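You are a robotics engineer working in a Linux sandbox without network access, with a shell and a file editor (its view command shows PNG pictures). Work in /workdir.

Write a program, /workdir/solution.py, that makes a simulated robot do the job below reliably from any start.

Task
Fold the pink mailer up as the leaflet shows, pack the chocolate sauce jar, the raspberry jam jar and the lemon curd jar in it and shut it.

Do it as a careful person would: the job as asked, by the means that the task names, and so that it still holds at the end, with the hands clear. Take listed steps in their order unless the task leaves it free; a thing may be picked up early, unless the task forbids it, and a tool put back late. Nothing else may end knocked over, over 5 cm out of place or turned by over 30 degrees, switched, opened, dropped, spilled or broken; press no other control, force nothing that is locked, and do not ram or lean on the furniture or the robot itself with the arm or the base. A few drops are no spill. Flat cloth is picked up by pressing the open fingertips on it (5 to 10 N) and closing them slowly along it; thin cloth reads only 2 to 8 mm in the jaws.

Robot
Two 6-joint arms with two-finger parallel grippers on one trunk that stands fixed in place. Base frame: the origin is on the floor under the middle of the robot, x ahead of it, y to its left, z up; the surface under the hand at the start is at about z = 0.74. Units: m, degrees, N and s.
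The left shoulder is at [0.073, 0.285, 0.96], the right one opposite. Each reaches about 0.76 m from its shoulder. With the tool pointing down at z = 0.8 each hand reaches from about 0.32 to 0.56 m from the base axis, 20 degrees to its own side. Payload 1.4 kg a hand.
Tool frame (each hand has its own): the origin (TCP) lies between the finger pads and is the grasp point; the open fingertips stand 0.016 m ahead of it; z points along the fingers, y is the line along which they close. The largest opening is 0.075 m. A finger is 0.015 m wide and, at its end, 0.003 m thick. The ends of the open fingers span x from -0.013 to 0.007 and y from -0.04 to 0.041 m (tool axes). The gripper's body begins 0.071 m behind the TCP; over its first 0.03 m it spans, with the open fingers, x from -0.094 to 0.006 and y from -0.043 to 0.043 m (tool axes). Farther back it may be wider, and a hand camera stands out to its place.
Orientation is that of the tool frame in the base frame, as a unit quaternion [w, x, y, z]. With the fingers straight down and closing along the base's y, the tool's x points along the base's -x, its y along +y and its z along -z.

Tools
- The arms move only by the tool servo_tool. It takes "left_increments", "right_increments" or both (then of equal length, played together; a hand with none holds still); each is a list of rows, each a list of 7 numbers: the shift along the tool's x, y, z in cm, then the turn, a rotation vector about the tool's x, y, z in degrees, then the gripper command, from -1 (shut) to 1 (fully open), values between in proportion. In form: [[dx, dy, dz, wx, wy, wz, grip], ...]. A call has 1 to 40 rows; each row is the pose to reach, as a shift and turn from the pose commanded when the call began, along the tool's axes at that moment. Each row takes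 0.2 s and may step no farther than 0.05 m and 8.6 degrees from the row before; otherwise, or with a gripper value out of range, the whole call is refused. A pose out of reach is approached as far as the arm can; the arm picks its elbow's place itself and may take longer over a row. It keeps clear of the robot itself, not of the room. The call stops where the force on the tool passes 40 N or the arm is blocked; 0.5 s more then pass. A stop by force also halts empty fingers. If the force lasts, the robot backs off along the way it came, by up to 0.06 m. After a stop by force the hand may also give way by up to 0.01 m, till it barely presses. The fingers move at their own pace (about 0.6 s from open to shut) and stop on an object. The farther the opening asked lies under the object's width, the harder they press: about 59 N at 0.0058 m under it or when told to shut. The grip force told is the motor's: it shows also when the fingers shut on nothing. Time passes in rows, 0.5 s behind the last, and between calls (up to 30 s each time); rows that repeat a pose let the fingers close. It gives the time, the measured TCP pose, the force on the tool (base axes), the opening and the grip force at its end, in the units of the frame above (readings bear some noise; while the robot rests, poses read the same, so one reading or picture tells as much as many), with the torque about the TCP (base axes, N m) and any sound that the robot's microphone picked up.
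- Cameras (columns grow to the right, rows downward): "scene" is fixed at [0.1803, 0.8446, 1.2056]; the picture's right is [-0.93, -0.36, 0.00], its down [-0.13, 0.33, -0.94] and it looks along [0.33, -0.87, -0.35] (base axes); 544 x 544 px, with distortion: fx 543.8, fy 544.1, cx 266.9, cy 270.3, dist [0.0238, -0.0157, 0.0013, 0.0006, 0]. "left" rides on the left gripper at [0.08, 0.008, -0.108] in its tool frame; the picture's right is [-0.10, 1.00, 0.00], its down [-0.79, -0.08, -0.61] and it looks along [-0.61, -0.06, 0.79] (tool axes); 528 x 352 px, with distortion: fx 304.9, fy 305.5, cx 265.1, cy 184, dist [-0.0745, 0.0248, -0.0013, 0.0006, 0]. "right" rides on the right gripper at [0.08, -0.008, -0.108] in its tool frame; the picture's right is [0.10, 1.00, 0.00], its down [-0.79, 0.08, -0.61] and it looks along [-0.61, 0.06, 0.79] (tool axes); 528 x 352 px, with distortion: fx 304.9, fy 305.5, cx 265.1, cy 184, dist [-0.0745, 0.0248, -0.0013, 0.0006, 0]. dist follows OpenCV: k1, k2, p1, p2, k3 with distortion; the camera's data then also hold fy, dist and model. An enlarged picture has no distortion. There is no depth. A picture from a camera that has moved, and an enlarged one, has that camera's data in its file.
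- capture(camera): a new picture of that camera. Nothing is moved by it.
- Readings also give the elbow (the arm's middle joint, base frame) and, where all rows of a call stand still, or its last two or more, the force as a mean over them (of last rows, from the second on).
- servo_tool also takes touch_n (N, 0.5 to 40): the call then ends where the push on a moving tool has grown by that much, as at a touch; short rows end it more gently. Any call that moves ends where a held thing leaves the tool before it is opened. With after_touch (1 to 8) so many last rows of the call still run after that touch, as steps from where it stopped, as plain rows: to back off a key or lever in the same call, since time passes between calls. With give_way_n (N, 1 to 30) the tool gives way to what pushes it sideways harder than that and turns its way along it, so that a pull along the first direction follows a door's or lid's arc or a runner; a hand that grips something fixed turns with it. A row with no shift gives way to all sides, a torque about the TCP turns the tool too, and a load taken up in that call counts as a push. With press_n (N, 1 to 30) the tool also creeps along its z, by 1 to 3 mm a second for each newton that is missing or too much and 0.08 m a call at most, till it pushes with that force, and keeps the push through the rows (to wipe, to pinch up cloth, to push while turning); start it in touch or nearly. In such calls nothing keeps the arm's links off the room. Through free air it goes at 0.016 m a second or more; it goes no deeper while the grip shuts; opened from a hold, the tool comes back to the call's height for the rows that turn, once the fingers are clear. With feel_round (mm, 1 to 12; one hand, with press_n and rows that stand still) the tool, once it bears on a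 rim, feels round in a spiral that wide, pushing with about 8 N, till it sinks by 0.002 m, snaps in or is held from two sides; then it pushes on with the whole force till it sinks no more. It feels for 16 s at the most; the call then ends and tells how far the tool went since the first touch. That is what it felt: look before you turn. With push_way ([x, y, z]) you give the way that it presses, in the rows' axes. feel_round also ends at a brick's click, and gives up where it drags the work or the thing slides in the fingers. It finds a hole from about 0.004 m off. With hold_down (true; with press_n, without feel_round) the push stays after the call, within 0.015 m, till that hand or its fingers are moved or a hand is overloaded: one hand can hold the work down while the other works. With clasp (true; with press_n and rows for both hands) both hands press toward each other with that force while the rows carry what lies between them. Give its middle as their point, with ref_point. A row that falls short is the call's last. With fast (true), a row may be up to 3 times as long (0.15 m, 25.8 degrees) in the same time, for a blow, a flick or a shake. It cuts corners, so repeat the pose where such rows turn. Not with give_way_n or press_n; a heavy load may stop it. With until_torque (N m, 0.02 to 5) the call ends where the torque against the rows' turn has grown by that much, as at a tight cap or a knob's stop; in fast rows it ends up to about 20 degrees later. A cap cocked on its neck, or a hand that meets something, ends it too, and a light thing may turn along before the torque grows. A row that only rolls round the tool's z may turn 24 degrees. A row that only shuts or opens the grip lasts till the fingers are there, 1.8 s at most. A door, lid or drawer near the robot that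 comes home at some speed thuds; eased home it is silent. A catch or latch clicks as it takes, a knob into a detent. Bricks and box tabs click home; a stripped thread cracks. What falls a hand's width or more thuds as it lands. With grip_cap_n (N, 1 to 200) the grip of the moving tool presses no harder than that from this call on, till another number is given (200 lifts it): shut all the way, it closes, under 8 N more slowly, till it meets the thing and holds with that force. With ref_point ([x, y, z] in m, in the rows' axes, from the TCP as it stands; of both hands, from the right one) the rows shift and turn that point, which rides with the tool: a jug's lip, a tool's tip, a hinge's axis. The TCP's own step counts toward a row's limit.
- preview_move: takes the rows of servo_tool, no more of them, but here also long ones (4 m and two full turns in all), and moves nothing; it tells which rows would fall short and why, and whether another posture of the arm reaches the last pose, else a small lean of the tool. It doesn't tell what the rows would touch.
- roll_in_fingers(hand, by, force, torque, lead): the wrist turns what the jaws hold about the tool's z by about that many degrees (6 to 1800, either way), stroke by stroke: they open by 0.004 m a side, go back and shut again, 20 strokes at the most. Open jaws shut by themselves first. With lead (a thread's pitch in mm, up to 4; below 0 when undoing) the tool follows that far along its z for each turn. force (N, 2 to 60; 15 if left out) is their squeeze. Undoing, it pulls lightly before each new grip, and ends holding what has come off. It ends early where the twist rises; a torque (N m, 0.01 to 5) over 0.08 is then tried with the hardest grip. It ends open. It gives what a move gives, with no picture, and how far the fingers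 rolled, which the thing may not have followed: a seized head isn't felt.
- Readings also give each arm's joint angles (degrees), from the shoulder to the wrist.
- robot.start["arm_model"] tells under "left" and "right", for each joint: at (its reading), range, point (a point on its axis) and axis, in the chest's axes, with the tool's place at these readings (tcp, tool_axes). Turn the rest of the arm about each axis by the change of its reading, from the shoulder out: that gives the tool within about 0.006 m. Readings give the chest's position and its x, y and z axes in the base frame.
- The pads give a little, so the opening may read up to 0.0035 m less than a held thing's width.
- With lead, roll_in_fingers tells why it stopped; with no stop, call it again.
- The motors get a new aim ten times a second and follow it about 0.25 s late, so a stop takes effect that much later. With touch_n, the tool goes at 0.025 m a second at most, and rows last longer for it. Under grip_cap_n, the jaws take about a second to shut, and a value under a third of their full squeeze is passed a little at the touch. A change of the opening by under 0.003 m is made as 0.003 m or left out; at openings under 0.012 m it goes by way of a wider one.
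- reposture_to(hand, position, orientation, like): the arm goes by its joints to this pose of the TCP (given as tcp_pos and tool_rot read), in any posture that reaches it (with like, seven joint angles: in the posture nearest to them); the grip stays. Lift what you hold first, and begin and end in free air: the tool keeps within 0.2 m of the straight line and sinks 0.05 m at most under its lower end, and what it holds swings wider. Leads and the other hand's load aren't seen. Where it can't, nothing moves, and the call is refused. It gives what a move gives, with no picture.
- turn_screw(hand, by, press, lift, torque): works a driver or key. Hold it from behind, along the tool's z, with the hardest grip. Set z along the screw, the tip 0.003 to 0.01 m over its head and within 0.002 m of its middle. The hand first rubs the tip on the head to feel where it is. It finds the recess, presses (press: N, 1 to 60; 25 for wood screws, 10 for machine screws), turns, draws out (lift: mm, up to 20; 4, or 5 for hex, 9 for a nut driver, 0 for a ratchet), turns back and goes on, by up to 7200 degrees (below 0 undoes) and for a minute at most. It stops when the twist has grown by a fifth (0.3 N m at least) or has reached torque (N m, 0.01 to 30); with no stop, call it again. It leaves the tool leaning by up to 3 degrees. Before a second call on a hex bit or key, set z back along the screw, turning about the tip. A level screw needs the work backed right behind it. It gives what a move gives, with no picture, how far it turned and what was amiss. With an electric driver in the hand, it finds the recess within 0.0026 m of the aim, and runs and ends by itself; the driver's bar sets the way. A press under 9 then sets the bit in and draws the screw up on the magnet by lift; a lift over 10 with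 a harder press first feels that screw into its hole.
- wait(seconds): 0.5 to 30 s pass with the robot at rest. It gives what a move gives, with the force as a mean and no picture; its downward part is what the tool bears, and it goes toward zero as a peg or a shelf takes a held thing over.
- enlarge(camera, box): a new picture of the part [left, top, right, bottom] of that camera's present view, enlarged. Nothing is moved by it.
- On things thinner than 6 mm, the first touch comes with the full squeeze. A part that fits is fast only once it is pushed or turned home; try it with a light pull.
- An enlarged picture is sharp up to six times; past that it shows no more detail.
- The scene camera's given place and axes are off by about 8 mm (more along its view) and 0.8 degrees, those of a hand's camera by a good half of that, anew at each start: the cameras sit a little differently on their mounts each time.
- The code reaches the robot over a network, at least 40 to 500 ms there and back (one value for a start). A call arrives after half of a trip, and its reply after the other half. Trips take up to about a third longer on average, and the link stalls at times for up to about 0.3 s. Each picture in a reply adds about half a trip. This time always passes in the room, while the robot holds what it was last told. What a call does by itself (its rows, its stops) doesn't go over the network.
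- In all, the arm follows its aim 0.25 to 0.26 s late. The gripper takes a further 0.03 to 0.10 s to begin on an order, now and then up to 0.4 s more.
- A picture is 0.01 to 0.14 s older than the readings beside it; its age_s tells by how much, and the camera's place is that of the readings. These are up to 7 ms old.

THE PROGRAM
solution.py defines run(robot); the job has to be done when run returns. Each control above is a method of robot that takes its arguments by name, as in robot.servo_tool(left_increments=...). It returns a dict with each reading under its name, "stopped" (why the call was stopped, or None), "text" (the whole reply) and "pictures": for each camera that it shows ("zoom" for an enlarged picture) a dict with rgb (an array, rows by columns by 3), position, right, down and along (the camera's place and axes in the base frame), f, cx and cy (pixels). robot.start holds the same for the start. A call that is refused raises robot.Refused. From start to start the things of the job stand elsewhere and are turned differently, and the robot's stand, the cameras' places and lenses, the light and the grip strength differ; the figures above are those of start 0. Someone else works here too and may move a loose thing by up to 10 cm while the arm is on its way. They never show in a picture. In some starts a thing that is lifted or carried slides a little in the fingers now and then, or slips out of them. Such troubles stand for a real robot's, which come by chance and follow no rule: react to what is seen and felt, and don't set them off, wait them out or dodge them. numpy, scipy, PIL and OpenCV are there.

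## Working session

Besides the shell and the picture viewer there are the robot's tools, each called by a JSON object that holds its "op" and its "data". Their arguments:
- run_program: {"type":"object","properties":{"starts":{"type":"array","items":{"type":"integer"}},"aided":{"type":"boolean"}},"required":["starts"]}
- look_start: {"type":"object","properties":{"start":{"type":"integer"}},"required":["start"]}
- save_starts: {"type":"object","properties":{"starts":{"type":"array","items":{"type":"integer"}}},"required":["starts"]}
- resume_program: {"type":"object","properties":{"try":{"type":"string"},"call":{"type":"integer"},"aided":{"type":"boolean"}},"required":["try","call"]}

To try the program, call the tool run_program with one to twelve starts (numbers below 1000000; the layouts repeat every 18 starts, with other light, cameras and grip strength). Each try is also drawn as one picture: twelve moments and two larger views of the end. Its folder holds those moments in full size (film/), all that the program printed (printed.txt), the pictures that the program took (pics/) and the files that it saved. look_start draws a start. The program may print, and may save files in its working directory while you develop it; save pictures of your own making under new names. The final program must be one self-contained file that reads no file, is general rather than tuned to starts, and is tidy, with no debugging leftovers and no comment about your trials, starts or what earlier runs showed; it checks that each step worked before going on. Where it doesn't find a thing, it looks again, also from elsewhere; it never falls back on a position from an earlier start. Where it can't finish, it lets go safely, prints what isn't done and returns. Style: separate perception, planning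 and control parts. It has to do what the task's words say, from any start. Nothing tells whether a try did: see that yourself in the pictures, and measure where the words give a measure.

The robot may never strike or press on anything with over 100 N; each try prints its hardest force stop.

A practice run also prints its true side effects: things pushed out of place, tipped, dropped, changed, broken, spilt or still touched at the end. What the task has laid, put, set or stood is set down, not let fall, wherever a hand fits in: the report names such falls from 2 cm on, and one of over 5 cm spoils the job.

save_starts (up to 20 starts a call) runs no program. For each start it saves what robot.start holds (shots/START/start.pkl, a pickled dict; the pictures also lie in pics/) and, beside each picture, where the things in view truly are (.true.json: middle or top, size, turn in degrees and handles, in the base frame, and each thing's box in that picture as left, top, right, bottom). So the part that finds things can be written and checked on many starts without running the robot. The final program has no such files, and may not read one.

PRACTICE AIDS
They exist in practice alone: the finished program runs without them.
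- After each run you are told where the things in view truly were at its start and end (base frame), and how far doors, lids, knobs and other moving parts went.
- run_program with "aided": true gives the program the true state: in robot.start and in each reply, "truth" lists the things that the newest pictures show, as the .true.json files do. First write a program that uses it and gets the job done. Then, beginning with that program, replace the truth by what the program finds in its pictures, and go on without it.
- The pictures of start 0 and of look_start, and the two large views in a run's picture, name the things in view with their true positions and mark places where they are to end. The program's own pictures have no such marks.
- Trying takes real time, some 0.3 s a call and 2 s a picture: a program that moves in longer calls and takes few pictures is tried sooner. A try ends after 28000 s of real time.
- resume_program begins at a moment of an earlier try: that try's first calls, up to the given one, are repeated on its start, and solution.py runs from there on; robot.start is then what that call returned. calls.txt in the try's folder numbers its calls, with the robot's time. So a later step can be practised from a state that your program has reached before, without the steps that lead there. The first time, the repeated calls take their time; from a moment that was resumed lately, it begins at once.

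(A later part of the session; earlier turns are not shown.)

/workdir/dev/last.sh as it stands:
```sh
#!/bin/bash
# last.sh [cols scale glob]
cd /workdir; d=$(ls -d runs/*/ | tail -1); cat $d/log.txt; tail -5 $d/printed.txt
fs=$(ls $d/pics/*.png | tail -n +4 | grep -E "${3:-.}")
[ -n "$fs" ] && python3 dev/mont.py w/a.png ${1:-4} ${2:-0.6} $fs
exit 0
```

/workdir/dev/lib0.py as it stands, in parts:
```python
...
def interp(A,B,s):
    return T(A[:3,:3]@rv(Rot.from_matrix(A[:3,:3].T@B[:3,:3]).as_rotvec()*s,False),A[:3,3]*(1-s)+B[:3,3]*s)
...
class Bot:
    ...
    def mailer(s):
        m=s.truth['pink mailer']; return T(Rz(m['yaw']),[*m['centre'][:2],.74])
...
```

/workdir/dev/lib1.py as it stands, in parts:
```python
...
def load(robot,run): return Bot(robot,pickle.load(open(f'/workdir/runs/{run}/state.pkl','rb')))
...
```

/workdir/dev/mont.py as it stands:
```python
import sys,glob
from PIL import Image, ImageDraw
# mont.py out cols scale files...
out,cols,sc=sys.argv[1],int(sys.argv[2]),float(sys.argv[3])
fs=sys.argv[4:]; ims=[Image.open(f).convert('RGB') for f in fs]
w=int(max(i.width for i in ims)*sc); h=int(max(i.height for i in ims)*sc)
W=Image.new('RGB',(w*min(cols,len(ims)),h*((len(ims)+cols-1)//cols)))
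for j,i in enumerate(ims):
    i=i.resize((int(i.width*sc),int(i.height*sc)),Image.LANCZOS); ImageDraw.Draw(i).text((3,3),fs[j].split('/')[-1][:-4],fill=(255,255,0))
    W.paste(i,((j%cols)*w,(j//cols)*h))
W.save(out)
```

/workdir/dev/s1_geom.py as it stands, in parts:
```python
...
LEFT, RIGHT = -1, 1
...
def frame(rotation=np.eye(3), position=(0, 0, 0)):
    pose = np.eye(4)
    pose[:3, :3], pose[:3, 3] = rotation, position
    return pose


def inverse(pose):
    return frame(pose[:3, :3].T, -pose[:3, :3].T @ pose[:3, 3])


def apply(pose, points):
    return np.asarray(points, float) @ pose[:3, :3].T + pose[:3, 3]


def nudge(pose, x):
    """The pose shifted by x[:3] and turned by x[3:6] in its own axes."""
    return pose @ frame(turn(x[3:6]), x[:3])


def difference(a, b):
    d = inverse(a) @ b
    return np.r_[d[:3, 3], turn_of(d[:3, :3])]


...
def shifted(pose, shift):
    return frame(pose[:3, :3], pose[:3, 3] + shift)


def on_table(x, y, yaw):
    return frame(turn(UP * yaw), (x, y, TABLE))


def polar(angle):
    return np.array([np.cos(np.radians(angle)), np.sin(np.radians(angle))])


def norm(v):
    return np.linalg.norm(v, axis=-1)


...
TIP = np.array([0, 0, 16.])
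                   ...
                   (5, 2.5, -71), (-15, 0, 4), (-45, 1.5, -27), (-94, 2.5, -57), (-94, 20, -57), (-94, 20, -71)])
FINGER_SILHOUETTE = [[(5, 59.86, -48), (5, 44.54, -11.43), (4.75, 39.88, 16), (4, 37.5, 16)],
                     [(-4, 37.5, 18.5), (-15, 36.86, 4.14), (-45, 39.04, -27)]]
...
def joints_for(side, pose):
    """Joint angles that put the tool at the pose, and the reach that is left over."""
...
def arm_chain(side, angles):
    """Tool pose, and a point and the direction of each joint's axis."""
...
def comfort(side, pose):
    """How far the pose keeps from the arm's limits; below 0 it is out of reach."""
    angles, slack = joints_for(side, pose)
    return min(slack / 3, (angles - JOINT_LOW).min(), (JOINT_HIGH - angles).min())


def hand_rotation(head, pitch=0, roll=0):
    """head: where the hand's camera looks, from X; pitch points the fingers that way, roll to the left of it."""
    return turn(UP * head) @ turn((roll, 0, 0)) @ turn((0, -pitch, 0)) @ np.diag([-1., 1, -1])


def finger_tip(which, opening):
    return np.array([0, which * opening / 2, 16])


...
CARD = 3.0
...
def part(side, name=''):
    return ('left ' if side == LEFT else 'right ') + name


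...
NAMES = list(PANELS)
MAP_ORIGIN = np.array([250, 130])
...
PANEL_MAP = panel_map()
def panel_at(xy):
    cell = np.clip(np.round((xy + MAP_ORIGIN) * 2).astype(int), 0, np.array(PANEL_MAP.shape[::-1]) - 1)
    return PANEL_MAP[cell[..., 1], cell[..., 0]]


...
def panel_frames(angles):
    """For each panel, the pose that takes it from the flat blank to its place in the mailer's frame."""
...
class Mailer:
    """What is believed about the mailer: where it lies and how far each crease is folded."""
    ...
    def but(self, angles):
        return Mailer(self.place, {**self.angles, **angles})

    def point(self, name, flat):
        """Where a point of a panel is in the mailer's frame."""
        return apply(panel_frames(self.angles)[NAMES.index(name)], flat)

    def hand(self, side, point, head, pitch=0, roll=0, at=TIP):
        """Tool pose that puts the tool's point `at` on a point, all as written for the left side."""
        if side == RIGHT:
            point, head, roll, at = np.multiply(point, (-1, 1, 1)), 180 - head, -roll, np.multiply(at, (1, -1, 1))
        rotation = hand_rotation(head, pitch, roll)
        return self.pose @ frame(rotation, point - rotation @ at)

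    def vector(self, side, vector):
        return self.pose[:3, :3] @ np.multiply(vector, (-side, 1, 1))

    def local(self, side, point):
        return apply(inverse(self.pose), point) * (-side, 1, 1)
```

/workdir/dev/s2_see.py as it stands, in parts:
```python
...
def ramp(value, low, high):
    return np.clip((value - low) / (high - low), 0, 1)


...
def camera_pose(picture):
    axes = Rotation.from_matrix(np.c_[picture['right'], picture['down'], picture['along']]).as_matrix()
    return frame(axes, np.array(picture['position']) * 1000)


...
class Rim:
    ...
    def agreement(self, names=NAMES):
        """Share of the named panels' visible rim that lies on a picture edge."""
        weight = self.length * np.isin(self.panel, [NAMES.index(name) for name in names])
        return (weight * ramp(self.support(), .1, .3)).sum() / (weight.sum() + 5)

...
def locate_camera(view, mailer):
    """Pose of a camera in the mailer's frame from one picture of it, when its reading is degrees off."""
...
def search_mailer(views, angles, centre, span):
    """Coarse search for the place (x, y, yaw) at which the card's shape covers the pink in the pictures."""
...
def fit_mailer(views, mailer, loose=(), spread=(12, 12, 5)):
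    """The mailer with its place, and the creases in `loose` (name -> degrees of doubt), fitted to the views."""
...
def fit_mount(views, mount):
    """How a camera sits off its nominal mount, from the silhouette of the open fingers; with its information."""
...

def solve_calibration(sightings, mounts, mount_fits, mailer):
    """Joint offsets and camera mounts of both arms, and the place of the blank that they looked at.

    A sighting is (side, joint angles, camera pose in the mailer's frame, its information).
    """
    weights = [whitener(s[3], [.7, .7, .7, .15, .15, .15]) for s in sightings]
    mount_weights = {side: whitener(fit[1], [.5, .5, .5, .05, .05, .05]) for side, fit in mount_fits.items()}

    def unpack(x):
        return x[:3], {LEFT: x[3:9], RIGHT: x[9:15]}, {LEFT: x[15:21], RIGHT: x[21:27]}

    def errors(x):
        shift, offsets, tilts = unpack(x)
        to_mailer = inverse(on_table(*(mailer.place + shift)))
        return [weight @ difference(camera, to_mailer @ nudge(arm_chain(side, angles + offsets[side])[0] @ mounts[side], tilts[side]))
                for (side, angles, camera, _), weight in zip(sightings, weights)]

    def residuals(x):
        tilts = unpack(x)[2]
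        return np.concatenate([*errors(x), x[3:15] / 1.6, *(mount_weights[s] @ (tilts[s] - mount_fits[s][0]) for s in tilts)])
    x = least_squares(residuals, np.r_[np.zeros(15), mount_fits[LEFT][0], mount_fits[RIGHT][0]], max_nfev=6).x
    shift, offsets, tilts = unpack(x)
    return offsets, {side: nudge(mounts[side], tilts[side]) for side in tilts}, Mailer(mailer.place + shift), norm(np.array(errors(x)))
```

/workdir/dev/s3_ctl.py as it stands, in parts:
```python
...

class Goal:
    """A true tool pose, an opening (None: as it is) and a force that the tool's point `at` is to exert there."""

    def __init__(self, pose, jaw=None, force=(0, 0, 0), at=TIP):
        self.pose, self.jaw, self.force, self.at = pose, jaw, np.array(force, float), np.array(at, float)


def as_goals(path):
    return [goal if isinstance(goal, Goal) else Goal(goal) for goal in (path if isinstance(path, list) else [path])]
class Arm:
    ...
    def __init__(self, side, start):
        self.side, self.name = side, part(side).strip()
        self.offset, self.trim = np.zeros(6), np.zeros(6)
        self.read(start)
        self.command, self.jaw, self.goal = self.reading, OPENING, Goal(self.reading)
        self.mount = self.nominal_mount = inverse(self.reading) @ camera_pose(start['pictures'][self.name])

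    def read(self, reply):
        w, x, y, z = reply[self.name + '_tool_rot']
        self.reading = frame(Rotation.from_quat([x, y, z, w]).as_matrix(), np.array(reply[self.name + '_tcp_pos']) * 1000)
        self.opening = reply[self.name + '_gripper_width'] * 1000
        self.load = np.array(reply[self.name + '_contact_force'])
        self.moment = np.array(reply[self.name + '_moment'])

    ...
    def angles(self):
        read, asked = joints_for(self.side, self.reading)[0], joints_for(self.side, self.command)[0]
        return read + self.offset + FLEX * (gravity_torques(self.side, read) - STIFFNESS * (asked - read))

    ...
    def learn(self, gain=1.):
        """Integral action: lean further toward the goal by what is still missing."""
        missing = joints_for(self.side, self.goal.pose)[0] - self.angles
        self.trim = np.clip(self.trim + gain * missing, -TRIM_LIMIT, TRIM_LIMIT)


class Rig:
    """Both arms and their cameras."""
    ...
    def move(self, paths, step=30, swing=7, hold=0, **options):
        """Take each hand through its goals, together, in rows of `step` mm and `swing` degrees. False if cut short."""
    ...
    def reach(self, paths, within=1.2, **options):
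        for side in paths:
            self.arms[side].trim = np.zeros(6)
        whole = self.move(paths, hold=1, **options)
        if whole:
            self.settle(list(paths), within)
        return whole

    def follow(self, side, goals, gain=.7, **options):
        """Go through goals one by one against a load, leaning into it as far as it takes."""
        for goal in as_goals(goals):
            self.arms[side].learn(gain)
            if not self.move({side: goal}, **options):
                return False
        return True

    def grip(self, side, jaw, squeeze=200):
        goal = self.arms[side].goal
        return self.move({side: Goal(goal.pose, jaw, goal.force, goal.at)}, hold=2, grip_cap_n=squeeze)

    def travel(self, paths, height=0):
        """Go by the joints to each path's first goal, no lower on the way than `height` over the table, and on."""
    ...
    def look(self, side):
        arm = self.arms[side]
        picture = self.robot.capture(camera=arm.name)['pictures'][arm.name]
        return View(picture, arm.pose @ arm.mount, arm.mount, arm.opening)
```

```bash
cd /workdir; cat > w/design.py <<'E'
import sys; sys.path.insert(0,'/workdir/dev')
from s2_see import *
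import pickle
np.set_printoptions(precision=1,suppress=True,linewidth=160)
rng=np.random.default_rng(0); C=Mailer((340,0,-90))
SH=pickle.load(open('runs/020_start9/shots.pkl','rb')); import lib0
G=lib0.read(SH[0]['read'],'left'); G[:3,3]*=1000; mount=inverse(G)@camera_pose(SH[0]['pic'])
def J(pose,post):
    q=joints_for(LEFT,pose)[0]
    def f(x): return inverse(on_table(340+x[12],x[13],-90+x[14]))@nudge(arm_chain(LEFT,q+x[:6])[0]@post,x[6:12]*(post is mount))
    return np.array([difference(f(np.zeros(15)),f(e*.01))/.01 for e in np.eye(15)]).T
cands=[]
while len(cands)<300:
    head=10*round(rng.uniform(-2,12)); pitch=5*round(rng.uniform(-4,7)); roll=5*round(rng.uniform(-7,4)); R=hand_rotation(head,pitch,roll)
    tgt=np.array([rng.uniform(-110,0),rng.uniform(-20,130),0]); d=R@np.array([-.35,0,.94]); z=rng.uniform(220,330)
    tip=np.round((tgt-d*z/-d[2]-R@[80,0,-124])/10)*10
    if tip[2]<90 or tip[0]>20 or d[2]>-.7: continue
    Gs=[Mailer((340+a,b,-90)).hand(LEFT,tip,head,pitch,roll) for a,b in((0,0),(-20,-60),(-20,60),(30,-60),(30,60))]
    if min(comfort(LEFT,g) for g in Gs)<5 or Gs[0][0,3]<270: continue
    W=arm_chain(LEFT,joints_for(LEFT,Gs[0])[0])[1][4]
    if W[1]<20 or W[1]>300 or W[0]<230: continue
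    j=J(Gs[0],mount)/np.array([1,1,1,.2,.2,.2])[:,None]
    cands.append(((tuple(int(t) for t in tip),head,pitch,roll),j.T@j))
work=[J(C.hand(LEFT,p,h,pi,r),frame(position=TIP))[:3] for p,h,pi,r in[((-35,-90,0),0,20,0),((-112,90,0),0,0,0),((-200,0,0),90,0,0),((-100,0,30),90,30,0),((-115,165,40),90,0,-45),((-120,-60,40),60,0,0),((0,0,20),0,0,0)]]
prior=np.diag(1/np.square([1.6]*6+[.8,.8,1.5,.3,.3,.3]+[50,50,20]))
def cost(sel):
    S=np.linalg.inv(prior+sum(cands[i][1] for i in sel)); return np.sqrt(np.mean([np.trace(w@S@w.T) for w in work]))
sel=list(range(6))
for it in range(3):
    for k in range(6): sel[k]=min((i for i in range(len(cands)) if i not in sel[:k]+sel[k+1:]),key=lambda i:cost(sel[:k]+[i]+sel[k+1:]))
print(cost(range(6)),cost(sel))
for i in sorted(sel,key=lambda i:cands[i][0][1]): print(cands[i][0])
# reach tests
for x in (320,340):
  M=Mailer((x,0,-90))
  for a in [((-115,165,10),90,0,-45),((-115,165,10),90,0,-35),((-115,165,10),70,0,-40),((-112,85,0),0,0,0),((-112,60,0),0,0,-45),((-100,0,20),90,30,0),((-200,0,0),90,0,0),((-170,0,0),90,0,-45),((-35,-60,30),0,20,50),((-150,0,3),90,0,-30),((-150,0,3),0,30,0)]:
    g=M.hand(LEFT,*a); print(x,a,round(comfort(LEFT,g)),joints_for(LEFT,g)[0].round())
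E
python3 w/design.py
```

```text
1.7110877435657195 1.1867776361369693
((-90, 20, 110), -20, 0, 15)
((-100, 50, 150), -10, 20, -10)
((-220, 30, 240), 0, 25, 5)
((-60, -40, 180), 90, 15, 10)
((-100, 50, 110), 110, -20, -30)
((10, -30, 170), 120, 20, -15)
320 ((-115, 165, 10), 90, 0, -45) 24 [ 7. 61. 75. 37. 45. 10.]
320 ((-115, 165, 10), 90, 0, -35) 23 [10. 59. 74. 40. 56. 12.]
320 ((-115, 165, 10), 70, 0, -40) 4 [ 10.  78.  38.  72.  51. -13.]
320 ((-112, 85, 0), 0, 0, 0) 40 [ 34.  46.  93.  41.  90. -56.]
320 ((-112, 60, 0), 0, 0, -45) -26 [ 27.  94.  14. 114.  71. -70.]
320 ((-100, 0, 20), 90, 30, 0) 38 [ 44.  19. 137.   1. 110.  40.]
320 ((-200, 0, 0), 90, 0, 0) 53 [ 18.  31. 122.  27.  90.  18.]
320 ((-170, 0, 0), 90, 0, -45) 43 [  0.  39. 127.  14.  45.   0.]
320 ((-35, -60, 30), 0, 20, 50) 23 [ 77.  28. 152. -40. 129. -37.]
320 ((-150, 0, 3), 90, 0, -30) 47 [ 11.  32. 128.  14.  61.  13.]
320 ((-150, 0, 3), 0, 30, 0) 38 [ 20.  23. 137.   9.  62. -67.]
340 ((-115, 165, 10), 90, 0, -45) 18 [ 7. 66. 66. 42. 45.  9.]
340 ((-115, 165, 10), 90, 0, -35) 16 [ 9. 64. 64. 46. 56. 11.]
340 ((-115, 165, 10), 70, 0, -40) -3 [ 10.  90.  14.  85.  51. -13.]
340 ((-112, 85, 0), 0, 0, 0) 34 [ 32.  49.  87.  44.  90. -58.]
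340 ((-112, 60, 0), 0, 0, -45) -26 [ 26.  94.  14. 114.  72. -71.]
340 ((-100, 0, 20), 90, 30, 0) 41 [ 41.  22. 134.   1. 109.  37.]
340 ((-200, 0, 0), 90, 0, 0) 58 [ 17.  34. 117.  30.  90.  17.]
340 ((-170, 0, 0), 90, 0, -45) 43 [  0.  41. 122.  17.  45.   0.]
340 ((-35, -60, 30), 0, 20, 50) 24 [ 72.  29. 151. -43. 126. -41.]
340 ((-150, 0, 3), 90, 0, -30) 53 [ 10.  35. 122.  17.  61.  12.]
340 ((-150, 0, 3), 0, 30, 0) 43 [ 19.  25. 132.  12.  62. -68.]
```

```bash
cd /workdir; cat > dev/s4_job.py <<'E'
from s3_ctl import *


def note(*a): pass
def rep(*a, **k): pass
def checkpoint(*a): pass


# ----------------------------------------------------------------------------------------------
# The job
# ----------------------------------------------------------------------------------------------
WORKPLACE = Mailer((340, 0, -90))
REST = ((-250, -20, 200), 60, 15)
OVERVIEW = ((-130, 60, 250), 80, 0, -5)
SURVEY = [((-100, 50, 110), 110, -20, -30), ((10, -30, 170), 120, 20, -15), ((-60, -40, 180), 90, 15, 10),
          ((-220, 30, 240), 0, 25, 5), ((-100, 50, 150), -10, 20, -10), ((-90, 20, 110), -20, 0, 15)]
BOTH = (LEFT, RIGHT)


class Trouble(Exception):
    pass


class Job:
    def __init__(self, robot):
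        self.rig, self.mailer = Rig(robot), None
        self.scene = {k: v for k, v in robot.start['pictures']['scene'].items() if k != 'rgb'}

    def rest(self, *sides, height=150):
        self.rig.travel({side: WORKPLACE.hand(side, *REST) for side in sides}, height)

    def find_blank(self):
        rig = self.rig
        rig.travel({side: Goal(WORKPLACE.hand(side, *OVERVIEW), OPENING) for side in BOTH}, 200)
        self.mailer = Mailer(search_mailer([rig.look(side) for side in BOTH], {}, (380, 0, 0), (200, 280, 180)))
        self.rest(*BOTH)

    def calibrate(self):
        rig, sightings, mount_fits = self.rig, [], {}
        stand = Mailer(np.clip(self.mailer.place, (320, -60, -90), (370, 60, -90)))
        for side, arm in rig.arms.items():
            views = []
            for spot in SURVEY:
                rig.travel({side: Goal(stand.hand(side, *spot), OPENING)}, 90)
                rig.move({side: arm.goal})
                views.append(rig.look(side))
                found = locate_camera(views[-1], self.mailer)
                if found:
                    sightings.append((side, arm.angles - arm.offset, *found))
            mount_fits[side] = fit_mount(views, arm.nominal_mount)
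            self.rest(side)
        offsets, mounts, self.mailer, errors = solve_calibration(
            sightings, {side: arm.nominal_mount for side, arm in rig.arms.items()}, mount_fits, self.mailer)
        note('calibration', errors, offsets, self.mailer.place)
        for side, arm in rig.arms.items():
            arm.offset, arm.mount = offsets[side], mounts[side]

    def press(self, poses, force, at=TIP, jaw=0):
        """Set fingertips down at the poses and lean on them."""
        rig = self.rig
        rig.reach({side: Goal(shifted(pose, 8 * UP), jaw, at=at) for side, pose in poses.items()}, step=20)
        rig.move({side: [Goal(shifted(pose, -2 * UP), at=at), Goal(pose, force=-force * UP, at=at)] for side, pose in poses.items()}, step=5, hold=1)

    def lift_off(self, *sides, by=40):
        rig = self.rig
        poses = {side: rig.arms[side].pose for side in sides}
        for side in sides:
            rig.arms[side].trim = np.zeros(6)
        rig.move({side: [pose, shifted(pose, 8 * UP)] for side, pose in poses.items()}, step=6)
        rig.move({side: shifted(pose, by * UP) for side, pose in poses.items()})

    def drag(self, place, force=5):
        rig, begin = self.rig, self.mailer.place

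        def hands(m):
            return {side: m.hand(side, (-150, 0, CARD), 80, 0, -10) for side in BOTH}
        rig.travel({side: Goal(shifted(pose, 50 * UP), 0) for side, pose in hands(self.mailer).items()}, 80)
        self.press(hands(self.mailer), force)
        for side in BOTH: rep(self, side, 'pressed')
        for share in np.linspace(0, 1, 7)[1:]:
            self.mailer = Mailer(begin + (place - begin) * share)
            for side in BOTH:
                rig.arms[side].learn(.5)
            rig.move({side: Goal(pose, force=-force * UP) for side, pose in hands(self.mailer).items()}, step=8)
            for side in BOTH: rep(self, side, 'drag')
        self.lift_off(*BOTH, by=80)
E
cat > solution.py <<'E'
import sys; sys.path.insert(0,'/workdir/dev')
from harness import *
def run(robot):
    job=begin(robot); job.find_blank(); checkpoint(job,'found'); job.calibrate(); checkpoint(job,'cal')
    job.drag(np.array((350,-20,-84))); checkpoint(job,'dragged')
E
```

```text
(no output)
```

{"op": "run_program", "data": {"starts": [9], "aided": true}}

```text
start 9: the program ran to its end; ended at 88 s after 56 calls; force stops 0; side effects: none; picture: runs/021_start9/film.png
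truly, at the start (base frame, m): pink mailer middle [0.32, 0.003, 0.741], turned -96.0 degrees; chocolate sauce jar middle [0.465, -0.246, 0.759], turned 82.0 degrees; pink mailer inside top [0.324, 0.003, 0.743], turned -96.0 degrees; raspberry jam jar middle [0.472, 0.331, 0.759], turned -133.0 degrees; lemon curd jar middle [0.571, -0.195, 0.759], turned -107.0 degrees; pink mailer left outer wall middle [0.333, 0.137, 0.741], turned to -0.0 degrees (shut 90.0, open 0.0); pink mailer left wall top middle [0.337, 0.172, 0.741], turned to 0.0 degrees (shut 90.0, open 0.0); pink mailer left front ear middle [0.246, 0.136, 0.741], turned to -0.0 degrees (shut 90.0, open 0.0); pink mailer left inner wall middle [0.341, 0.206, 0.741], turned to 0.0 degrees (shut 90.0, open 0.0); pink mailer left back ear middle [0.419, 0.119, 0.741], turned to 0.0 degrees (shut 90.0, open 0.0); pink mailer front wall middle [0.232, 0.012, 0.741], turned to 0.0 degrees (shut 90.0, open 0.0); pink mailer back wall middle [0.407, -0.006, 0.741], turned to -0.0 degrees (shut 90.0, open 0.0); pink mailer left lid wing middle [0.505, 0.1, 0.741], turned to 0.0 degrees (shut 90.0, open 0.0); pink mailer right inner wall middle [0.299, -0.2, 0.741], turned to 0.0 degrees (shut 90.0, open 0.0); pink mailer lid middle [0.493, -0.015, 0.741], turned to -0.0 degrees (shut 90.0, open 0.0); pink mailer right wall top middle [0.302, -0.166, 0.741], turned to 0.0 degrees (shut 90.0, open 0.0)
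truly, at the end (base frame, m): pink mailer middle [0.339, -0.014, 0.742], turned -87.0 degrees; chocolate sauce jar middle [0.465, -0.246, 0.759], turned 82.0 degrees; pink mailer inside top [0.343, -0.014, 0.743], turned -87.0 degrees; raspberry jam jar middle [0.472, 0.331, 0.759], turned -133.0 degrees; lemon curd jar middle [0.571, -0.195, 0.759], turned -107.0 degrees; pink mailer left outer wall middle [0.332, 0.121, 0.741], turned to -0.0 degrees (shut 90.0, open 0.0); pink mailer left wall top middle [0.33, 0.156, 0.742], turned to 0.2 degrees (shut 90.0, open 0.0); pink mailer right wall top middle [0.349, -0.183, 0.742], turned to 0.2 degrees (shut 90.0, open 0.0); pink mailer right outer wall middle [0.347, -0.149, 0.741], turned to -0.0 degrees (shut 90.0, open 0.0); pink mailer right inner wall middle [0.351, -0.218, 0.742], turned to -0.0 degrees (shut 90.0, open 0.0); pink mailer left inner wall middle [0.328, 0.19, 0.742], turned to -0.0 degrees (shut 90.0, open 0.0); pink mailer right back ear middle [0.433, -0.134, 0.742], turned to 0.0 degrees (shut 90.0, open 0.0); pink mailer left front ear middle [0.246, 0.106, 0.742], turned to 0.0 degrees (shut 90.0, open 0.0); pink mailer left back ear middle [0.419, 0.116, 0.742], turned to 0.0 degrees (shut 90.0, open 0.0); pink mailer right front ear middle [0.26, -0.144, 0.742], turned to 0.0 degrees (shut 90.0, open 0.0); pink mailer right lid wing middle [0.52, -0.119, 0.742], turned to 0.0 degrees (shut 90.0, open 0.0)
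truly, parts that move: pink mailer left outer wall turns from 90 (shut) to 0 (open) degrees: -0 at the start, -0 to -0 on the way, -0 at the end; pink mailer left wall top turns from 90 (shut) to 0 (open) degrees: 0 at the start, 0 to 0.2 on the way, 0.2 at the end; pink mailer left front ear turns from 90 (shut) to 0 (open) degrees: -0 at the start, -0 to -0 on the way, 0 at the end; pink mailer left inner wall turns from 90 (shut) to 0 (open) degrees: 0 at the start, 0 to 0 on the way, -0 at the end; pink mailer left back ear turns from 90 (shut) to 0 (open) degrees: 0 at the start, 0 to 0 on the way, 0 at the end; pink mailer front wall turns from 90 (shut) to 0 (open) degrees: 0 at the start, 0 to 0 on the way, 0 at the end; pink mailer back wall turns from 90 (shut) to 0 (open) degrees: -0 at the start, -0 to -0 on the way, -0 at the end; pink mailer left lid wing turns from 90 (shut) to 0 (open) degrees: 0 at the start, 0 to 0 on the way, 0 at the end
```

```bash
cd /workdir; dev/last.sh 5 0.5
```

```text
== CK 4 found t=8.9 (320 3 -96) 
   believed [311. -21. -91.] 
calibration [2.9 3.  2.9 1.2 2.2 1.7 2.2 1.4 1.9 1.4 1.4] {-1: array([ 1.8, -0.1, -0.9, -1.7,  2.7, -3.5]), 1: array([ 0.8, -0.4,  0.2,  0. ,  0.5, -1.6])} [321.3   2.3 -96.6]
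== CK 42 cal t=69.3 (320 3 -96) 
   believed [321.3   2.3 -96.6] 
#48 pressed l [-149    1    2] miss [-1 -1  1] w0 F [0 0 6] (320 3 -96) 
#48 pressed r [-149    1    3] miss [-1 -1  0] w0 F [0 0 6] (320 3 -96) 
#49 drag l [-152    1    2] miss [ 2 -1  1] w0 F [-1  0  6] (320 3 -96) 
#49 drag r [-146   -9    3] miss [-4  9  0] w0 F [ 1 -2  3] (320 3 -96) 
#50 drag l [-153    1    2] miss [ 3 -1  1] w0 F [-2  0  4] (323 1 -95) 
#50 drag r [-146  -11    3] miss [-4 11  0] w0 F [ 0 -3  3] (323 1 -95) 
#51 drag l [-154    2    2] miss [ 4 -2  1] w0 F [-1  1  7] (327 -2 -93) 
#51 drag r [-149   -6    3] miss [-1  6  0] w0 F [ 1 -2  3] (327 -2 -93) 
#52 drag l [-154    1    2] miss [ 4 -1  1] w0 F [-1  1  4] (332 -6 -91) 
#52 drag r [-152   -2    3] miss [2 2 0] w0 F [ 0 -2  2] (332 -6 -91) 
#53 drag l [-154    2    2] miss [ 4 -2  1] w0 F [-2  1  5] (336 -9 -89) 
#53 drag r [-152   -3    3] miss [2 3 0] w0 F [ 1 -2  4] (336 -9 -89) 
#54 drag l [-154    0    2] miss [4 0 1] w0 F [-2  2  6] (339 -14 -87) 
#54 drag r [-154   -3    2] miss [4 3 1] w0 F [ 0 -3  4] (339 -14 -87) 
== CK 56 dragged t=88.2 (339 -14 -87) 
   believed [350. -20. -84.] 
```

```bash
cd /workdir; cat > dev/coll.py <<'E'
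"""Development only: clearance of the hand from the card."""
from s1_geom import *
from scipy.spatial import ConvexHull, Delaunay
from scipy.ndimage import distance_transform_edt
np.set_printoptions(precision=1, suppress=True, linewidth=170)
DT=np.array([distance_transform_edt(PANEL_MAP!=k)/2 for k in range(len(NAMES))])
def surf(pts,step):
    pts=np.array(pts,float); h=ConvexHull(pts); out=[]
    for a,b,c in pts[h.simplices]:
        n=int(max(norm(a-b),norm(b-c),norm(a-c))/step)+1
        out+=[a+(b-a)*i/n+(c-a)*j/n for i in range(n+1) for j in range(n+1-i)]
    out=np.array(out); return out[np.unique(np.round(out/step*1.3),axis=0,return_index=True)[1]]
def box(x,y,z): return [(a,b,c) for a in x for b in y for c in z]
F1=surf([(5,0,16),(5,2.4,16),(-4,0,16),(-4,2.4,16),(5,7,-11),(5,0,-11),(-15,0,4),(-15,3,4),(-29,0,-11),(-29,5,-11)],2)
F2=surf([(5,7,-11),(5,1,-11),(-29,1,-11),(-29,5,-11),(5,22.4,-48),(5,2.5,-48),(-45,1.5,-27),(-76,2.5,-48),(-76,18,-48)],4)
F3=surf([(5,22.4,-48),(5,2.5,-48),(-76,2.5,-48),(-76,18,-48),(5,22.4,-71),(5,2.5,-71),(-94,2.5,-57),(-94,20,-57),(-94,20,-71),(-94,2.5,-71)],4)
FING=np.r_[F1,F2,F3]
cyl=lambda x,r,zs:[(x+r*np.cos(a),r*np.sin(a),z) for a in np.arange(0,6.28,.52) for z in zs]
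BODY=np.r_[surf(box((-94,6),(-43,43),(-71,-101)),5),surf(cyl(-44,32,(-101,-200)),6)]
CAM=np.r_[surf(box((72,102),(-22,22),(-100,-135)),5),surf(box((0,72),(-8,8),(-110,-125)),5)]
def cloud(opening):
    f=FING+(0,opening/2,0); pts=np.r_[f,f*(1,-1,1),BODY,CAM]
    lab=np.r_[np.where(np.r_[FING,FING][:,2]>8,0,1),np.full(len(BODY),2),np.full(len(CAM),3)]
    return pts,lab
LAB=['tip','finger','body','cam']
def distances(m,pose,opening):
    pts,lab=cloud(opening); P=apply(inverse(m.pose)@pose,pts); fr=panel_frames(m.angles); D=[]
    for k in range(len(NAMES)):
        L=apply(inverse(fr[k]),P); c=np.round((L[:,:2]+MAP_ORIGIN)*2).astype(int); cc=np.clip(c,0,np.array(PANEL_MAP.shape[::-1])-1)
        D.append(np.hypot(DT[k][cc[:,1],cc[:,0]]+norm(c-cc)/2,np.maximum(np.abs(L[:,2])-1.5,0)))
    D.append(P[:,2]); return np.array(D),lab,pts
def clear(m,pose,opening,skip=()):
    """smallest clearance per hand part; skip: panels that the fingers may touch"""
    D,lab,pts=distances(m,pose,opening); out={}
    for j,l in enumerate(LAB):
        d=D[:,lab==j].min(1)
        if j<2:
            for n in skip: d[(NAMES+['table']).index(n)]=999
        out[l]=(round(float(d.min())),(NAMES+['table'])[d.argmin()])
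    return out
def show(m,spec,opening=0,skip=(),side=LEFT,**k):
    g=m.hand(side,*spec,**k); c=clear(m,g,opening,skip); W=arm_chain(side,joints_for(side,g)[0])[1]
    print(np.round(spec[0]).astype(int),spec[1:],'cf%d'%comfort(side,g),' '.join(f'{l}:{d}({n})' for l,(d,n) in c.items()),'W',W[5].round().astype(int))
E
python3 - <<'E'
import sys; sys.path.insert(0,'/workdir/dev')
from coll import *
M=Mailer((340,0,-90))
print('back sweep')
for th in (18,30,45,60,75,90,105):
    m=M.but({'back':th}); p=m.point('lid',(-112,172,-0)); 
    # finger crosses the wing's outer edge
    e=m.point('left wing',(-145,180,-1.5))
    tip=e+np.array([28,0,-28])*np.cos(np.radians(min(th,90)))**.5+np.array([0,6,0])
    show(m,(tip,90,0,-45),skip=['left wing'])
print('holder')
for th in(20,105):
  for f in (0,50,148):
    m=M.but({'back':th,'front':f}); show(m,((-60,15,3),30,25,0),skip=['base','table'],side=RIGHT)
m=M.but({'back':148,'front':86})
for spec in[((-150,0,3),90,0,-30),((-165,20,3),90,0,-30),((-160,25,3),90,0,-35)]: show(m,spec,skip=['right outer wall','right wall top','table','right inner wall'],side=RIGHT)
E
```

```text
back sweep
[-118  180   11] (90, 0, -45) cf12 tip:9(table) finger:14(table) body:42(left wing) cam:77(table) W [564 247 880]
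[-119  170   36] (90, 0, -45) cf15 tip:34(lid) finger:35(lid) body:40(left wing) cam:80(left wing) W [554 248 905]
[-121  151   64] (90, 0, -45) cf21 tip:33(lid) finger:35(lid) body:41(left wing) cam:81(left wing) W [535 250 933]
[-125  126   88] (90, 0, -45) cf28 tip:34(lid) finger:38(lid) body:44(left wing) cam:84(left wing) W [510 254 957]
[-131   96  106] (90, 0, -45) cf37 tip:38(lid) finger:43(lid) body:51(left wing) cam:91(left wing) W [480 260 975]
[-145   64  125] (90, 0, -45) cf43 tip:52(lid) finger:57(lid) body:71(left wing) cam:111(left wing) W [448 274 994]
[-145   32  121] (90, 0, -45) cf43 tip:52(lid) finger:57(lid) body:72(left wing) cam:111(left wing) W [416 274 990]
holder
[-60  15   3] (30, 25, 0) cf51 tip:36(right outer wall) finger:34(right outer wall) body:76(base) cam:62(right inner wall) W [336 -92 927]
[-60  15   3] (30, 25, 0) cf51 tip:36(right outer wall) finger:34(right outer wall) body:59(front) cam:36(right front ear) W [336 -92 927]
[-60  15   3] (30, 25, 0) cf51 tip:27(front) finger:0(front) body:43(front) cam:54(right front ear) W [336 -92 927]
[-60  15   3] (30, 25, 0) cf51 tip:30(back) finger:0(lid) body:0(lid) cam:27(right wing) W [336 -92 927]
[-60  15   3] (30, 25, 0) cf51 tip:30(back) finger:0(lid) body:0(lid) cam:27(right wing) W [336 -92 927]
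[-60  15   3] (30, 25, 0) cf51 tip:27(front) finger:0(front) body:0(lid) cam:27(right wing) W [336 -92 927]
[-150    0    3] (90, 0, -30) cf52 tip:15(right back ear) finger:4(right back ear) body:49(right wing) cam:57(right wing) W [ 384 -241  901]
[-165   20    3] (90, 0, -30) cf58 tip:15(right back ear) finger:15(right back ear) body:55(right inner wall) cam:68(right wing) W [ 404 -256  901]
[-160   25    3] (90, 0, -35) cf53 tip:10(right back ear) finger:11(right back ear) body:47(right inner wall) cam:71(right wing) W [ 409 -265  892]
```

```bash
cd /workdir; python3 - <<'E'
import re
s=open('dev/s1_geom.py').read()
s=s.replace('''    def vector(self, side, vector):''','''    def against(self, side, name, flat, head, pitch=0, roll=0, force=0, jaw=0, at=TIP):
        """Goal at which the fingers, with their point `at` by a panel's point, bear on its outer face."""
        number = NAMES.index(part(side, name) if part(side, name) in NAMES else name)
        panel = self.pose @ panel_frames(self.angles)[number]
        pose = self.hand(side, self.local(side, apply(panel, (-side * flat[0], flat[1], 0))), head, pitch, roll, at)
        fingers = np.concatenate([(FINGER_EDGES + (0, jaw / 2, 0)) * (1, which, 1) for which in (1, -1) if which * at[1] * side <= 0])
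        points = apply(inverse(panel) @ pose, fingers)
        depth = points[panel_at(points[:, :2]) == number, 2].max(initial=0) + CARD / 2
        return Goal(shifted(pose, -depth * panel[:3, 2]), jaw, force * panel[:3, 2], np.multiply(at, (1, -side, 1)))

    def vector(self, side, vector):''')
s=s.replace('''FINGER_SILHOUETTE =''','''FINGER_EDGES = np.concatenate([np.linspace(a, b, 28) for a, b in (
    ((5, 0, 16), (5, 0, -38)), ((5, 2.4, 16), (5, 7, -11)), ((5, 7, -11), (5, 18, -38)),
    ((-4, 0, 16), (-45, 1.5, -27)), ((-4, 2.4, 16), (-45, 9, -27)))])
FINGER_SILHOUETTE =''')
goal='''class Goal:
    """A true tool pose, an opening (None: as it is) and a force that the tool's point `at` is to exert there."""

    def __init__(self, pose, jaw=None, force=(0, 0, 0), at=TIP):
        self.pose, self.jaw, self.force, self.at = pose, jaw, np.array(force, float), np.array(at, float)


'''
s=s.replace('def finger_tip(',goal+'def finger_tip(')
open('dev/s1_geom.py','w').write(s)
s=open('dev/s3_ctl.py').read().replace(goal,''); open('dev/s3_ctl.py','w').write(s)
E
cat >> dev/coll.py <<'E'
def showg(m,goal,tag='',skip=(),side=LEFT):
    g=goal.pose; c=clear(m,g,goal.jaw or 0,skip); W=arm_chain(side,joints_for(side,g)[0])[1]
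    print(tag,m.local(side,apply(g,goal.at)).round().astype(int),'cf%d'%comfort(side,g),' '.join(f'{l}:{d}({n})' for l,(d,n) in c.items()),'W',W[5].round().astype(int))
E
python3 - <<'E'
import sys; sys.path.insert(0,'/workdir/dev')
from coll import *
M=Mailer((340,0,-90))
for th in (14,20,30,45,60,75,90):
    m=M.but({'back':th,'front':86}); showg(m,m.against(LEFT,'wing',(-125,180),90,0,-45),th,['left wing'])
for th,x,y,r in((100,-100,170,-40),(110,-70,150,-30),(120,-40,138,-20),(135,-30,135,-15),(148,-30,135,-15)):
    m=M.but({'back':th,'front':86}); showg(m,m.against(LEFT,'lid' if x>-92 else 'wing',(x,y),90,0,r),th,['left wing','lid'])
for th in(45,60,80,100,120,148):
    m=M.but({'back':55,'front':th}); showg(m,m.against(LEFT,'front',(-35,-104),0,20,0),th,['front'])
for th in(20,100):
    m=M.but({'back':th,'front':70}); show(m,((-45,-20,3),0,30,0),skip=['base','table'],side=RIGHT); show(m,((-60,-15,3),20,35,5),skip=['base','table'],side=RIGHT)
for f,b in((148,55),(86,148),(86,120)):
  m=M.but({'back':b,'front':f})
  for spec in[((-175,0,3),0,30,0),((-185,0,3),0,30,0)]: show(m,spec,70,skip=['right outer wall','right wall top','table','right inner wall'],side=RIGHT)
E
```

```text
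14 [-125  186   -7] cf10 tip:-9(table) finger:-4(table) body:24(table) cam:59(table) W [570 254 862]
20 [-125  186    7] cf10 tip:5(table) finger:11(table) body:38(table) cam:74(table) W [570 254 876]
30 [-125  182   31] cf11 tip:30(table) finger:35(table) body:41(left wing) cam:81(left wing) W [566 254 900]
45 [-125  165   67] cf16 tip:40(lid) finger:42(lid) body:46(left wing) cam:85(left wing) W [549 254 936]
60 [-125  136   98] cf24 tip:35(lid) finger:39(lid) body:51(left wing) cam:90(left wing) W [520 254 967]
75 [-125  101  117] cf34 tip:33(lid) finger:37(lid) body:55(left wing) cam:94(left wing) W [485 254 986]
90 [-125   63  125] cf43 tip:32(lid) finger:37(lid) body:57(left wing) cam:96(left wing) W [447 254 994]
100 [-100   43  114] cf49 tip:49(back) finger:35(tuck) body:35(left wing) cam:74(left wing) W [427 217 994]
110 [-70  31  92] cf51 tip:30(back) finger:27(tuck) body:19(left wing) cam:34(tuck) W [415 161 989]
120 [-40  21  75] cf46 tip:18(back) finger:26(back) body:33(left wing) cam:0(tuck) W [405 102 987]
135 [-30   5  61] cf46 tip:14(back) finger:21(back) body:51(left wing) cam:9(tuck) W [389  77 977]
148 [-30  -8  47] cf50 tip:13(back) finger:19(back) body:62(left wing) cam:39(tuck) W [376  77 963]
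45 [ -35 -113   12] cf41 tip:10(table) finger:19(table) body:44(front) cam:56(left front ear) W [227  56 938]
60 [-35 -96  34] cf45 tip:32(table) finger:41(table) body:56(front) cam:70(left front ear) W [244  56 960]
80 [-35 -74  47] cf49 tip:45(table) finger:52(left front ear) body:62(front) cam:78(left front ear) W [266  56 973]
100 [-35 -52  49] cf54 tip:44(base) finger:52(left front ear) body:65(front) cam:80(left front ear) W [288  56 975]
120 [-35 -37  45] cf57 tip:40(base) finger:49(base) body:68(front) cam:82(left front ear) W [303  56 971]
148 [-35 -18  30] cf59 tip:26(base) finger:34(base) body:74(front) cam:81(left front ear) W [322  56 957]
[-45 -20   3] (0, 30, 0) cf48 tip:32(front) finger:30(front) body:20(front) cam:39(right front ear) W [320 -98 923]
[-60 -15   3] (20, 35, 5) cf34 tip:34(front) finger:18(front) body:6(front) cam:24(right front ear) W [ 287 -119  917]
[-45 -20   3] (0, 30, 0) cf48 tip:32(front) finger:30(front) body:6(lid) cam:39(right front ear) W [320 -98 923]
[-60 -15   3] (20, 35, 5) cf34 tip:34(front) finger:18(front) body:6(front) cam:24(right front ear) W [ 287 -119  917]
[-175    0    3] (0, 30, 0) cf41 tip:18(right front ear) finger:17(right front ear) body:72(right inner wall) cam:52(table) W [ 340 -228  923]
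[-185    0    3] (0, 30, 0) cf41 tip:28(right front ear) finger:26(right front ear) body:72(right inner wall) cam:52(table) W [ 340 -238  923]
[-175    0    3] (0, 30, 0) cf41 tip:18(right back ear) finger:7(right wing) body:42(right wing) cam:52(table) W [ 340 -228  923]
[-185    0    3] (0, 30, 0) cf41 tip:28(right back ear) finger:16(right wing) body:47(right wing) cam:52(table) W [ 340 -238  923]
[-175    0    3] (0, 30, 0) cf41 tip:20(right back ear) finger:11(right back ear) body:0(right wing) cam:52(table) W [ 340 -228  923]
[-185    0    3] (0, 30, 0) cf41 tip:29(right back ear) finger:20(right wing) body:2(right wing) cam:52(table) W [ 340 -238  923]
```

```bash
cd /workdir; cat >> dev/s4_job.py <<'E'

    def observe(self, side, loose=(), spot=((-165, -65, 115), 40, 10, 0)):
        rig = self.rig
        rig.travel({side: self.mailer.hand(side, *spot)}, 0)
        rig.move({side: rig.arms[side].goal})
        self.mailer, rims = fit_mailer([rig.look(side)], self.mailer, loose)
        note('   seen', self.mailer.place, {k: round(self.mailer.angles[k]) for k in dict(loose)}, 'agree %.2f' % rims[0].agreement())

    def flip(self, side, edge, crease, head, pitch, strokes, top=35):
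        """Lift a flat panel by its edge with one pad while the other fingertip stands in its crease."""
        rig, arm, m = self.rig, self.rig.arms[side], self.mailer
        edge, crease = np.array([*edge, CARD]), np.array([*crease, CARD])
        span = norm(crease - edge)
        inward = (crease - edge) / span
        way = np.sign(inward[:2] @ polar(head + 90))
        wide = min(span + 10, OPENING)

        def stance(roll, opening, jaw, force, inside=2., share=1., rise=0):
            at = finger_tip(way, opening) + (4 * np.sign(pitch), 0, 0)
            pose = m.hand(side, crease + inside * inward + rise * UP, head, pitch, -way * roll, at)
            return Goal(pose, jaw, -force * UP, at * (1, -side * share, 1))
        inside = wide - span - 4
        rig.travel({side: stance(-2.5, wide, wide, 0, inside, rise=70)}, 0)
        rig.reach({side: stance(-2.5, wide, wide, 0, inside, rise=8)}, step=20)
        rep(self, side, 'over', finger_tip(-way, wide))
        rig.move({side: [stance(-2.5, wide, wide, 0, inside, rise=-2), stance(-2.5, wide, wide, 22, inside, .5)]}, step=5, hold=1)
        rep(self, side, 'down', finger_tip(-way, arm.opening))
        for stroke in range(strokes):
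            rig.grip(side, 0, 14)
            rep(self, side, 'close', finger_tip(way, arm.opening))
            if arm.opening < 20:
                break
            rig.move({side: [stance(roll, span + 1, 0, 25) for roll in np.linspace(4, top, 5)]}, swing=4, hold=1)
            rep(self, side, 'rolled', finger_tip(way, arm.opening))
            if arm.opening < 20:
                break
            rig.move({side: stance(14, arm.opening, 0, 25)}, swing=5)
            rig.move({side: stance(14, wide - 3, wide - 3, 20)}, hold=1)
            rep(self, side, 'back', finger_tip(way, arm.opening))
            if stroke + 1 < strokes:
                rig.move({side: stance(-2, wide - 3, wide - 3, 25)}, swing=5)

    def withdraw(self, side, by=50):
        arm = self.rig.arms[side]
        arm.trim, pose = np.zeros(6), arm.pose
        self.rig.move({side: [pose, nudge(pose, (0, 0, -10, 0, 0, 0))]}, step=5)
        self.rig.move({side: nudge(pose, (0, 0, -by, 0, 0, 0))}, step=20)

    def start_back(self):
        self.flip(LEFT, (-116, 115.6), (-116, 55), 0, 12, 1)
        self.withdraw(LEFT, 80)
        self.mailer = self.mailer.but({'back': 20})
        rep(self, LEFT, 'out')

    def start_front(self):
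        rig = self.rig
        self.flip(LEFT, (-35, -119.3), (-35, -56.5), 0, 20, 5)
        m = self.mailer
        rig.grip(LEFT, 0, 30)
        rig.move({LEFT: [Goal(m.hand(LEFT, (-35, -56.5, 4), 0, 20, roll, at=(4, 0, 16)), 0, -15 * UP) for roll in (-20, -35)]}, swing=4, hold=1)
        rep(self, LEFT, 'pinch rolled')
        rig.move({LEFT: Goal(m.hand(LEFT, (-35, -56.5, 4), 0, 20, 15, at=(4, 0, 16)), 0, -15 * UP)}, swing=5, hold=1)
        rep(self, LEFT, 'pinch back')
        rig.move({LEFT: Goal(m.hand(LEFT, (-35, -56.5, 8), 0, 20, 15, at=(4, 0, 16)), 30)}, hold=2)
        self.withdraw(LEFT, 90)
        self.mailer = self.mailer.but({'front': 66})
        rep(self, LEFT, 'out')

    def hold(self, side, point, head, pitch, roll=0, jaw=0, force=22):
        pose = self.mailer.hand(side, (*point, CARD), head, pitch, roll, at=(4, 0, 16))
        self.rig.travel({side: Goal(nudge(pose, (0, 0, -110, 0, 0, 0)), jaw)}, 0)
        self.press({side: pose}, force, (4, 0, 16), jaw)
        rep(self, side, 'hold')

    def sweep(self, side, goals, back):
        rig = self.rig
        for goal in goals + goals[-1:]:
            rig.follow(side, goal, step=12)
            rep(self, side, 'sweep')
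        rig.arms[side].trim = np.zeros(6)
        rig.move({side: [Goal(goal.pose) for goal in back]}, step=12)
        rep(self, side, 'sprung')

    def lid_goal(self, angle, force=0):
        x, y = np.interp(angle, (90, 120), (-125, -60)), np.interp(angle, (90, 120), (180, 155))
        return self.mailer.but({'back': angle}).against(LEFT, 'lid' if x > -92 else 'wing', (x, y), 90, 0, -45, force)

    def raise_back(self, top):
        rig, m = self.rig, self.mailer
        rest = m.angles['back']
        first = self.lid_goal(max(rest - 10, 19)).pose
        rig.travel({LEFT: Goal(shifted(first, m.vector(LEFT, (-70, 0, 70))), 0)}, 0)
        rig.reach({LEFT: [shifted(first, m.vector(LEFT, (-55, 0, 0))), first]}, step=20)
        rep(self, LEFT, 'under')
        after = .6 * (top - 10)
        self.sweep(LEFT, [self.lid_goal(a, 1.6 * ramp(a - rest, -10, 30)) for a in np.linspace(rest + 5, top, 9)],
                   [self.lid_goal(a) for a in np.linspace(top - 10, after - 12, 7)])
        pose = rig.arms[LEFT].goal.pose
        rig.move({LEFT: [shifted(pose, m.vector(LEFT, (-60, 0, 0))), shifted(pose, m.vector(LEFT, (-90, -60, 40)))]})
        self.mailer = m.but({'back': after})

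    def press_front(self, top):
        rig, m = self.rig, self.mailer
        rest, after = m.angles['front'], .6 * (top - 10)

        def goal(angle, force=0):
            return m.but({'front': angle}).against(LEFT, 'front', (-35, -104), 0, 20, 0, force)
        first = shifted(goal(rest).pose, m.vector(LEFT, (0, -12, 0)))
        rig.travel({LEFT: Goal(shifted(first, 70 * UP), 0)}, 0)
        rig.reach({LEFT: first}, step=20)
        self.sweep(LEFT, [goal(a, 4 * ramp(a - rest, 0, 50)) for a in np.linspace(rest + 10, top, 7)],
                   [goal(a) for a in np.linspace(top - 10, after - 12, 5)])
        rig.move({LEFT: shifted(rig.arms[LEFT].goal.pose, 70 * UP)})
        self.mailer = m.but({'front': after})
E
cat > solution.py <<'E'
import sys; sys.path.insert(0,'/workdir/dev')
from harness import *
def run(robot):
    job=begin(robot,'021_start9',56); job.rest(RIGHT,height=0); job.observe(LEFT); checkpoint(job,'seen')
    job.start_back(); job.observe(LEFT,{'back':8}); checkpoint(job,'back started')
    job.start_front(); job.observe(LEFT,{'back':3,'front':10}); checkpoint(job,'front started')
E
```

```text
(no output)
```

{"op": "resume_program", "data": {"try": "021_start9", "call": 56, "aided": true}}

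```text
start 9: the program ran to its end; ended at 168 s after 41 calls; force stops 0; side effects: none; picture: runs/022_start9/film.png
truly, at the start (base frame, m): pink mailer middle [0.32, 0.003, 0.741], turned -96.0 degrees; chocolate sauce jar middle [0.465, -0.246, 0.759], turned 82.0 degrees; pink mailer inside top [0.324, 0.003, 0.743], turned -96.0 degrees; raspberry jam jar middle [0.472, 0.331, 0.759], turned -133.0 degrees; lemon curd jar middle [0.571, -0.195, 0.759], turned -107.0 degrees; pink mailer left outer wall middle [0.333, 0.137, 0.741], turned to -0.0 degrees (shut 90.0, open 0.0); pink mailer left wall top middle [0.337, 0.172, 0.741], turned to 0.0 degrees (shut 90.0, open 0.0); pink mailer left front ear middle [0.246, 0.136, 0.741], turned to -0.0 degrees (shut 90.0, open 0.0); pink mailer left inner wall middle [0.341, 0.206, 0.741], turned to 0.0 degrees (shut 90.0, open 0.0); pink mailer left back ear middle [0.419, 0.119, 0.741], turned to 0.0 degrees (shut 90.0, open 0.0); pink mailer front wall middle [0.232, 0.012, 0.741], turned to 0.0 degrees (shut 90.0, open 0.0); pink mailer back wall middle [0.407, -0.006, 0.741], turned to -0.0 degrees (shut 90.0, open 0.0); pink mailer left lid wing middle [0.505, 0.1, 0.741], turned to 0.0 degrees (shut 90.0, open 0.0); pink mailer right inner wall middle [0.299, -0.2, 0.741], turned to 0.0 degrees (shut 90.0, open 0.0); pink mailer lid middle [0.493, -0.015, 0.741], turned to -0.0 degrees (shut 90.0, open 0.0); pink mailer right wall top middle [0.302, -0.166, 0.741], turned to 0.0 degrees (shut 90.0, open 0.0)
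truly, at the end (base frame, m): pink mailer middle [0.357, -0.02, 0.742], turned -88.0 degrees; chocolate sauce jar middle [0.465, -0.246, 0.759], turned 82.0 degrees; pink mailer inside top [0.361, -0.02, 0.743], turned -88.0 degrees; raspberry jam jar middle [0.472, 0.331, 0.759], turned -133.0 degrees; lemon curd jar middle [0.571, -0.195, 0.759], turned -107.0 degrees; pink mailer left front ear middle [0.265, 0.102, 0.742], turned to 0.1 degrees (shut 90.0, open 0.0); pink mailer left outer wall middle [0.352, 0.115, 0.742], turned to -0.0 degrees (shut 90.0, open 0.0); pink mailer left wall top middle [0.35, 0.15, 0.742], turned to 0.3 degrees (shut 90.0, open 0.0); pink mailer left inner wall middle [0.349, 0.184, 0.742], turned to 0.0 degrees (shut 90.0, open 0.0); pink mailer left back ear middle [0.439, 0.109, 0.742], turned to 0.9 degrees (shut 90.0, open 0.0); pink mailer front wall middle [0.269, -0.023, 0.742], turned to 0.0 degrees (shut 90.0, open 0.0); pink mailer right inner wall middle [0.365, -0.224, 0.742], turned to -0.0 degrees (shut 90.0, open 0.0); pink mailer right wall top middle [0.364, -0.189, 0.742], turned to 0.1 degrees (shut 90.0, open 0.0); pink mailer right outer wall middle [0.363, -0.155, 0.742], turned to 0.0 degrees (shut 90.0, open 0.0); pink mailer right front ear middle [0.276, -0.148, 0.742], turned to 0.4 degrees (shut 90.0, open 0.0); pink mailer back wall middle [0.445, -0.016, 0.742], turned to -0.0 degrees (shut 90.0, open 0.0)
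truly, parts that move: pink mailer left outer wall turns from 90 (shut) to 0 (open) degrees: -0 at the start, -0 to 0.2 on the way, -0 at the end; pink mailer left wall top turns from 90 (shut) to 0 (open) degrees: 0 at the start, 0 to 0.4 on the way, 0.3 at the end; pink mailer left front ear turns from 90 (shut) to 0 (open) degrees: -0 at the start, -0 to 0.1 on the way, 0.1 at the end; pink mailer left inner wall turns from 90 (shut) to 0 (open) degrees: 0 at the start, 0 to 0 on the way, 0 at the end; pink mailer left back ear turns from 90 (shut) to 0 (open) degrees: 0 at the start, 0 to 0.9 on the way, 0.9 at the end; pink mailer front wall turns from 90 (shut) to 0 (open) degrees: 0 at the start, 0 to 1 on the way, 0 at the end; pink mailer back wall turns from 90 (shut) to 0 (open) degrees: -0 at the start, -0.1 to -0 on the way, -0 at the end; pink mailer left lid wing turns from 90 (shut) to 0 (open) degrees: 0 at the start, 0 to 0.1 on the way, 0.1 at the end
```

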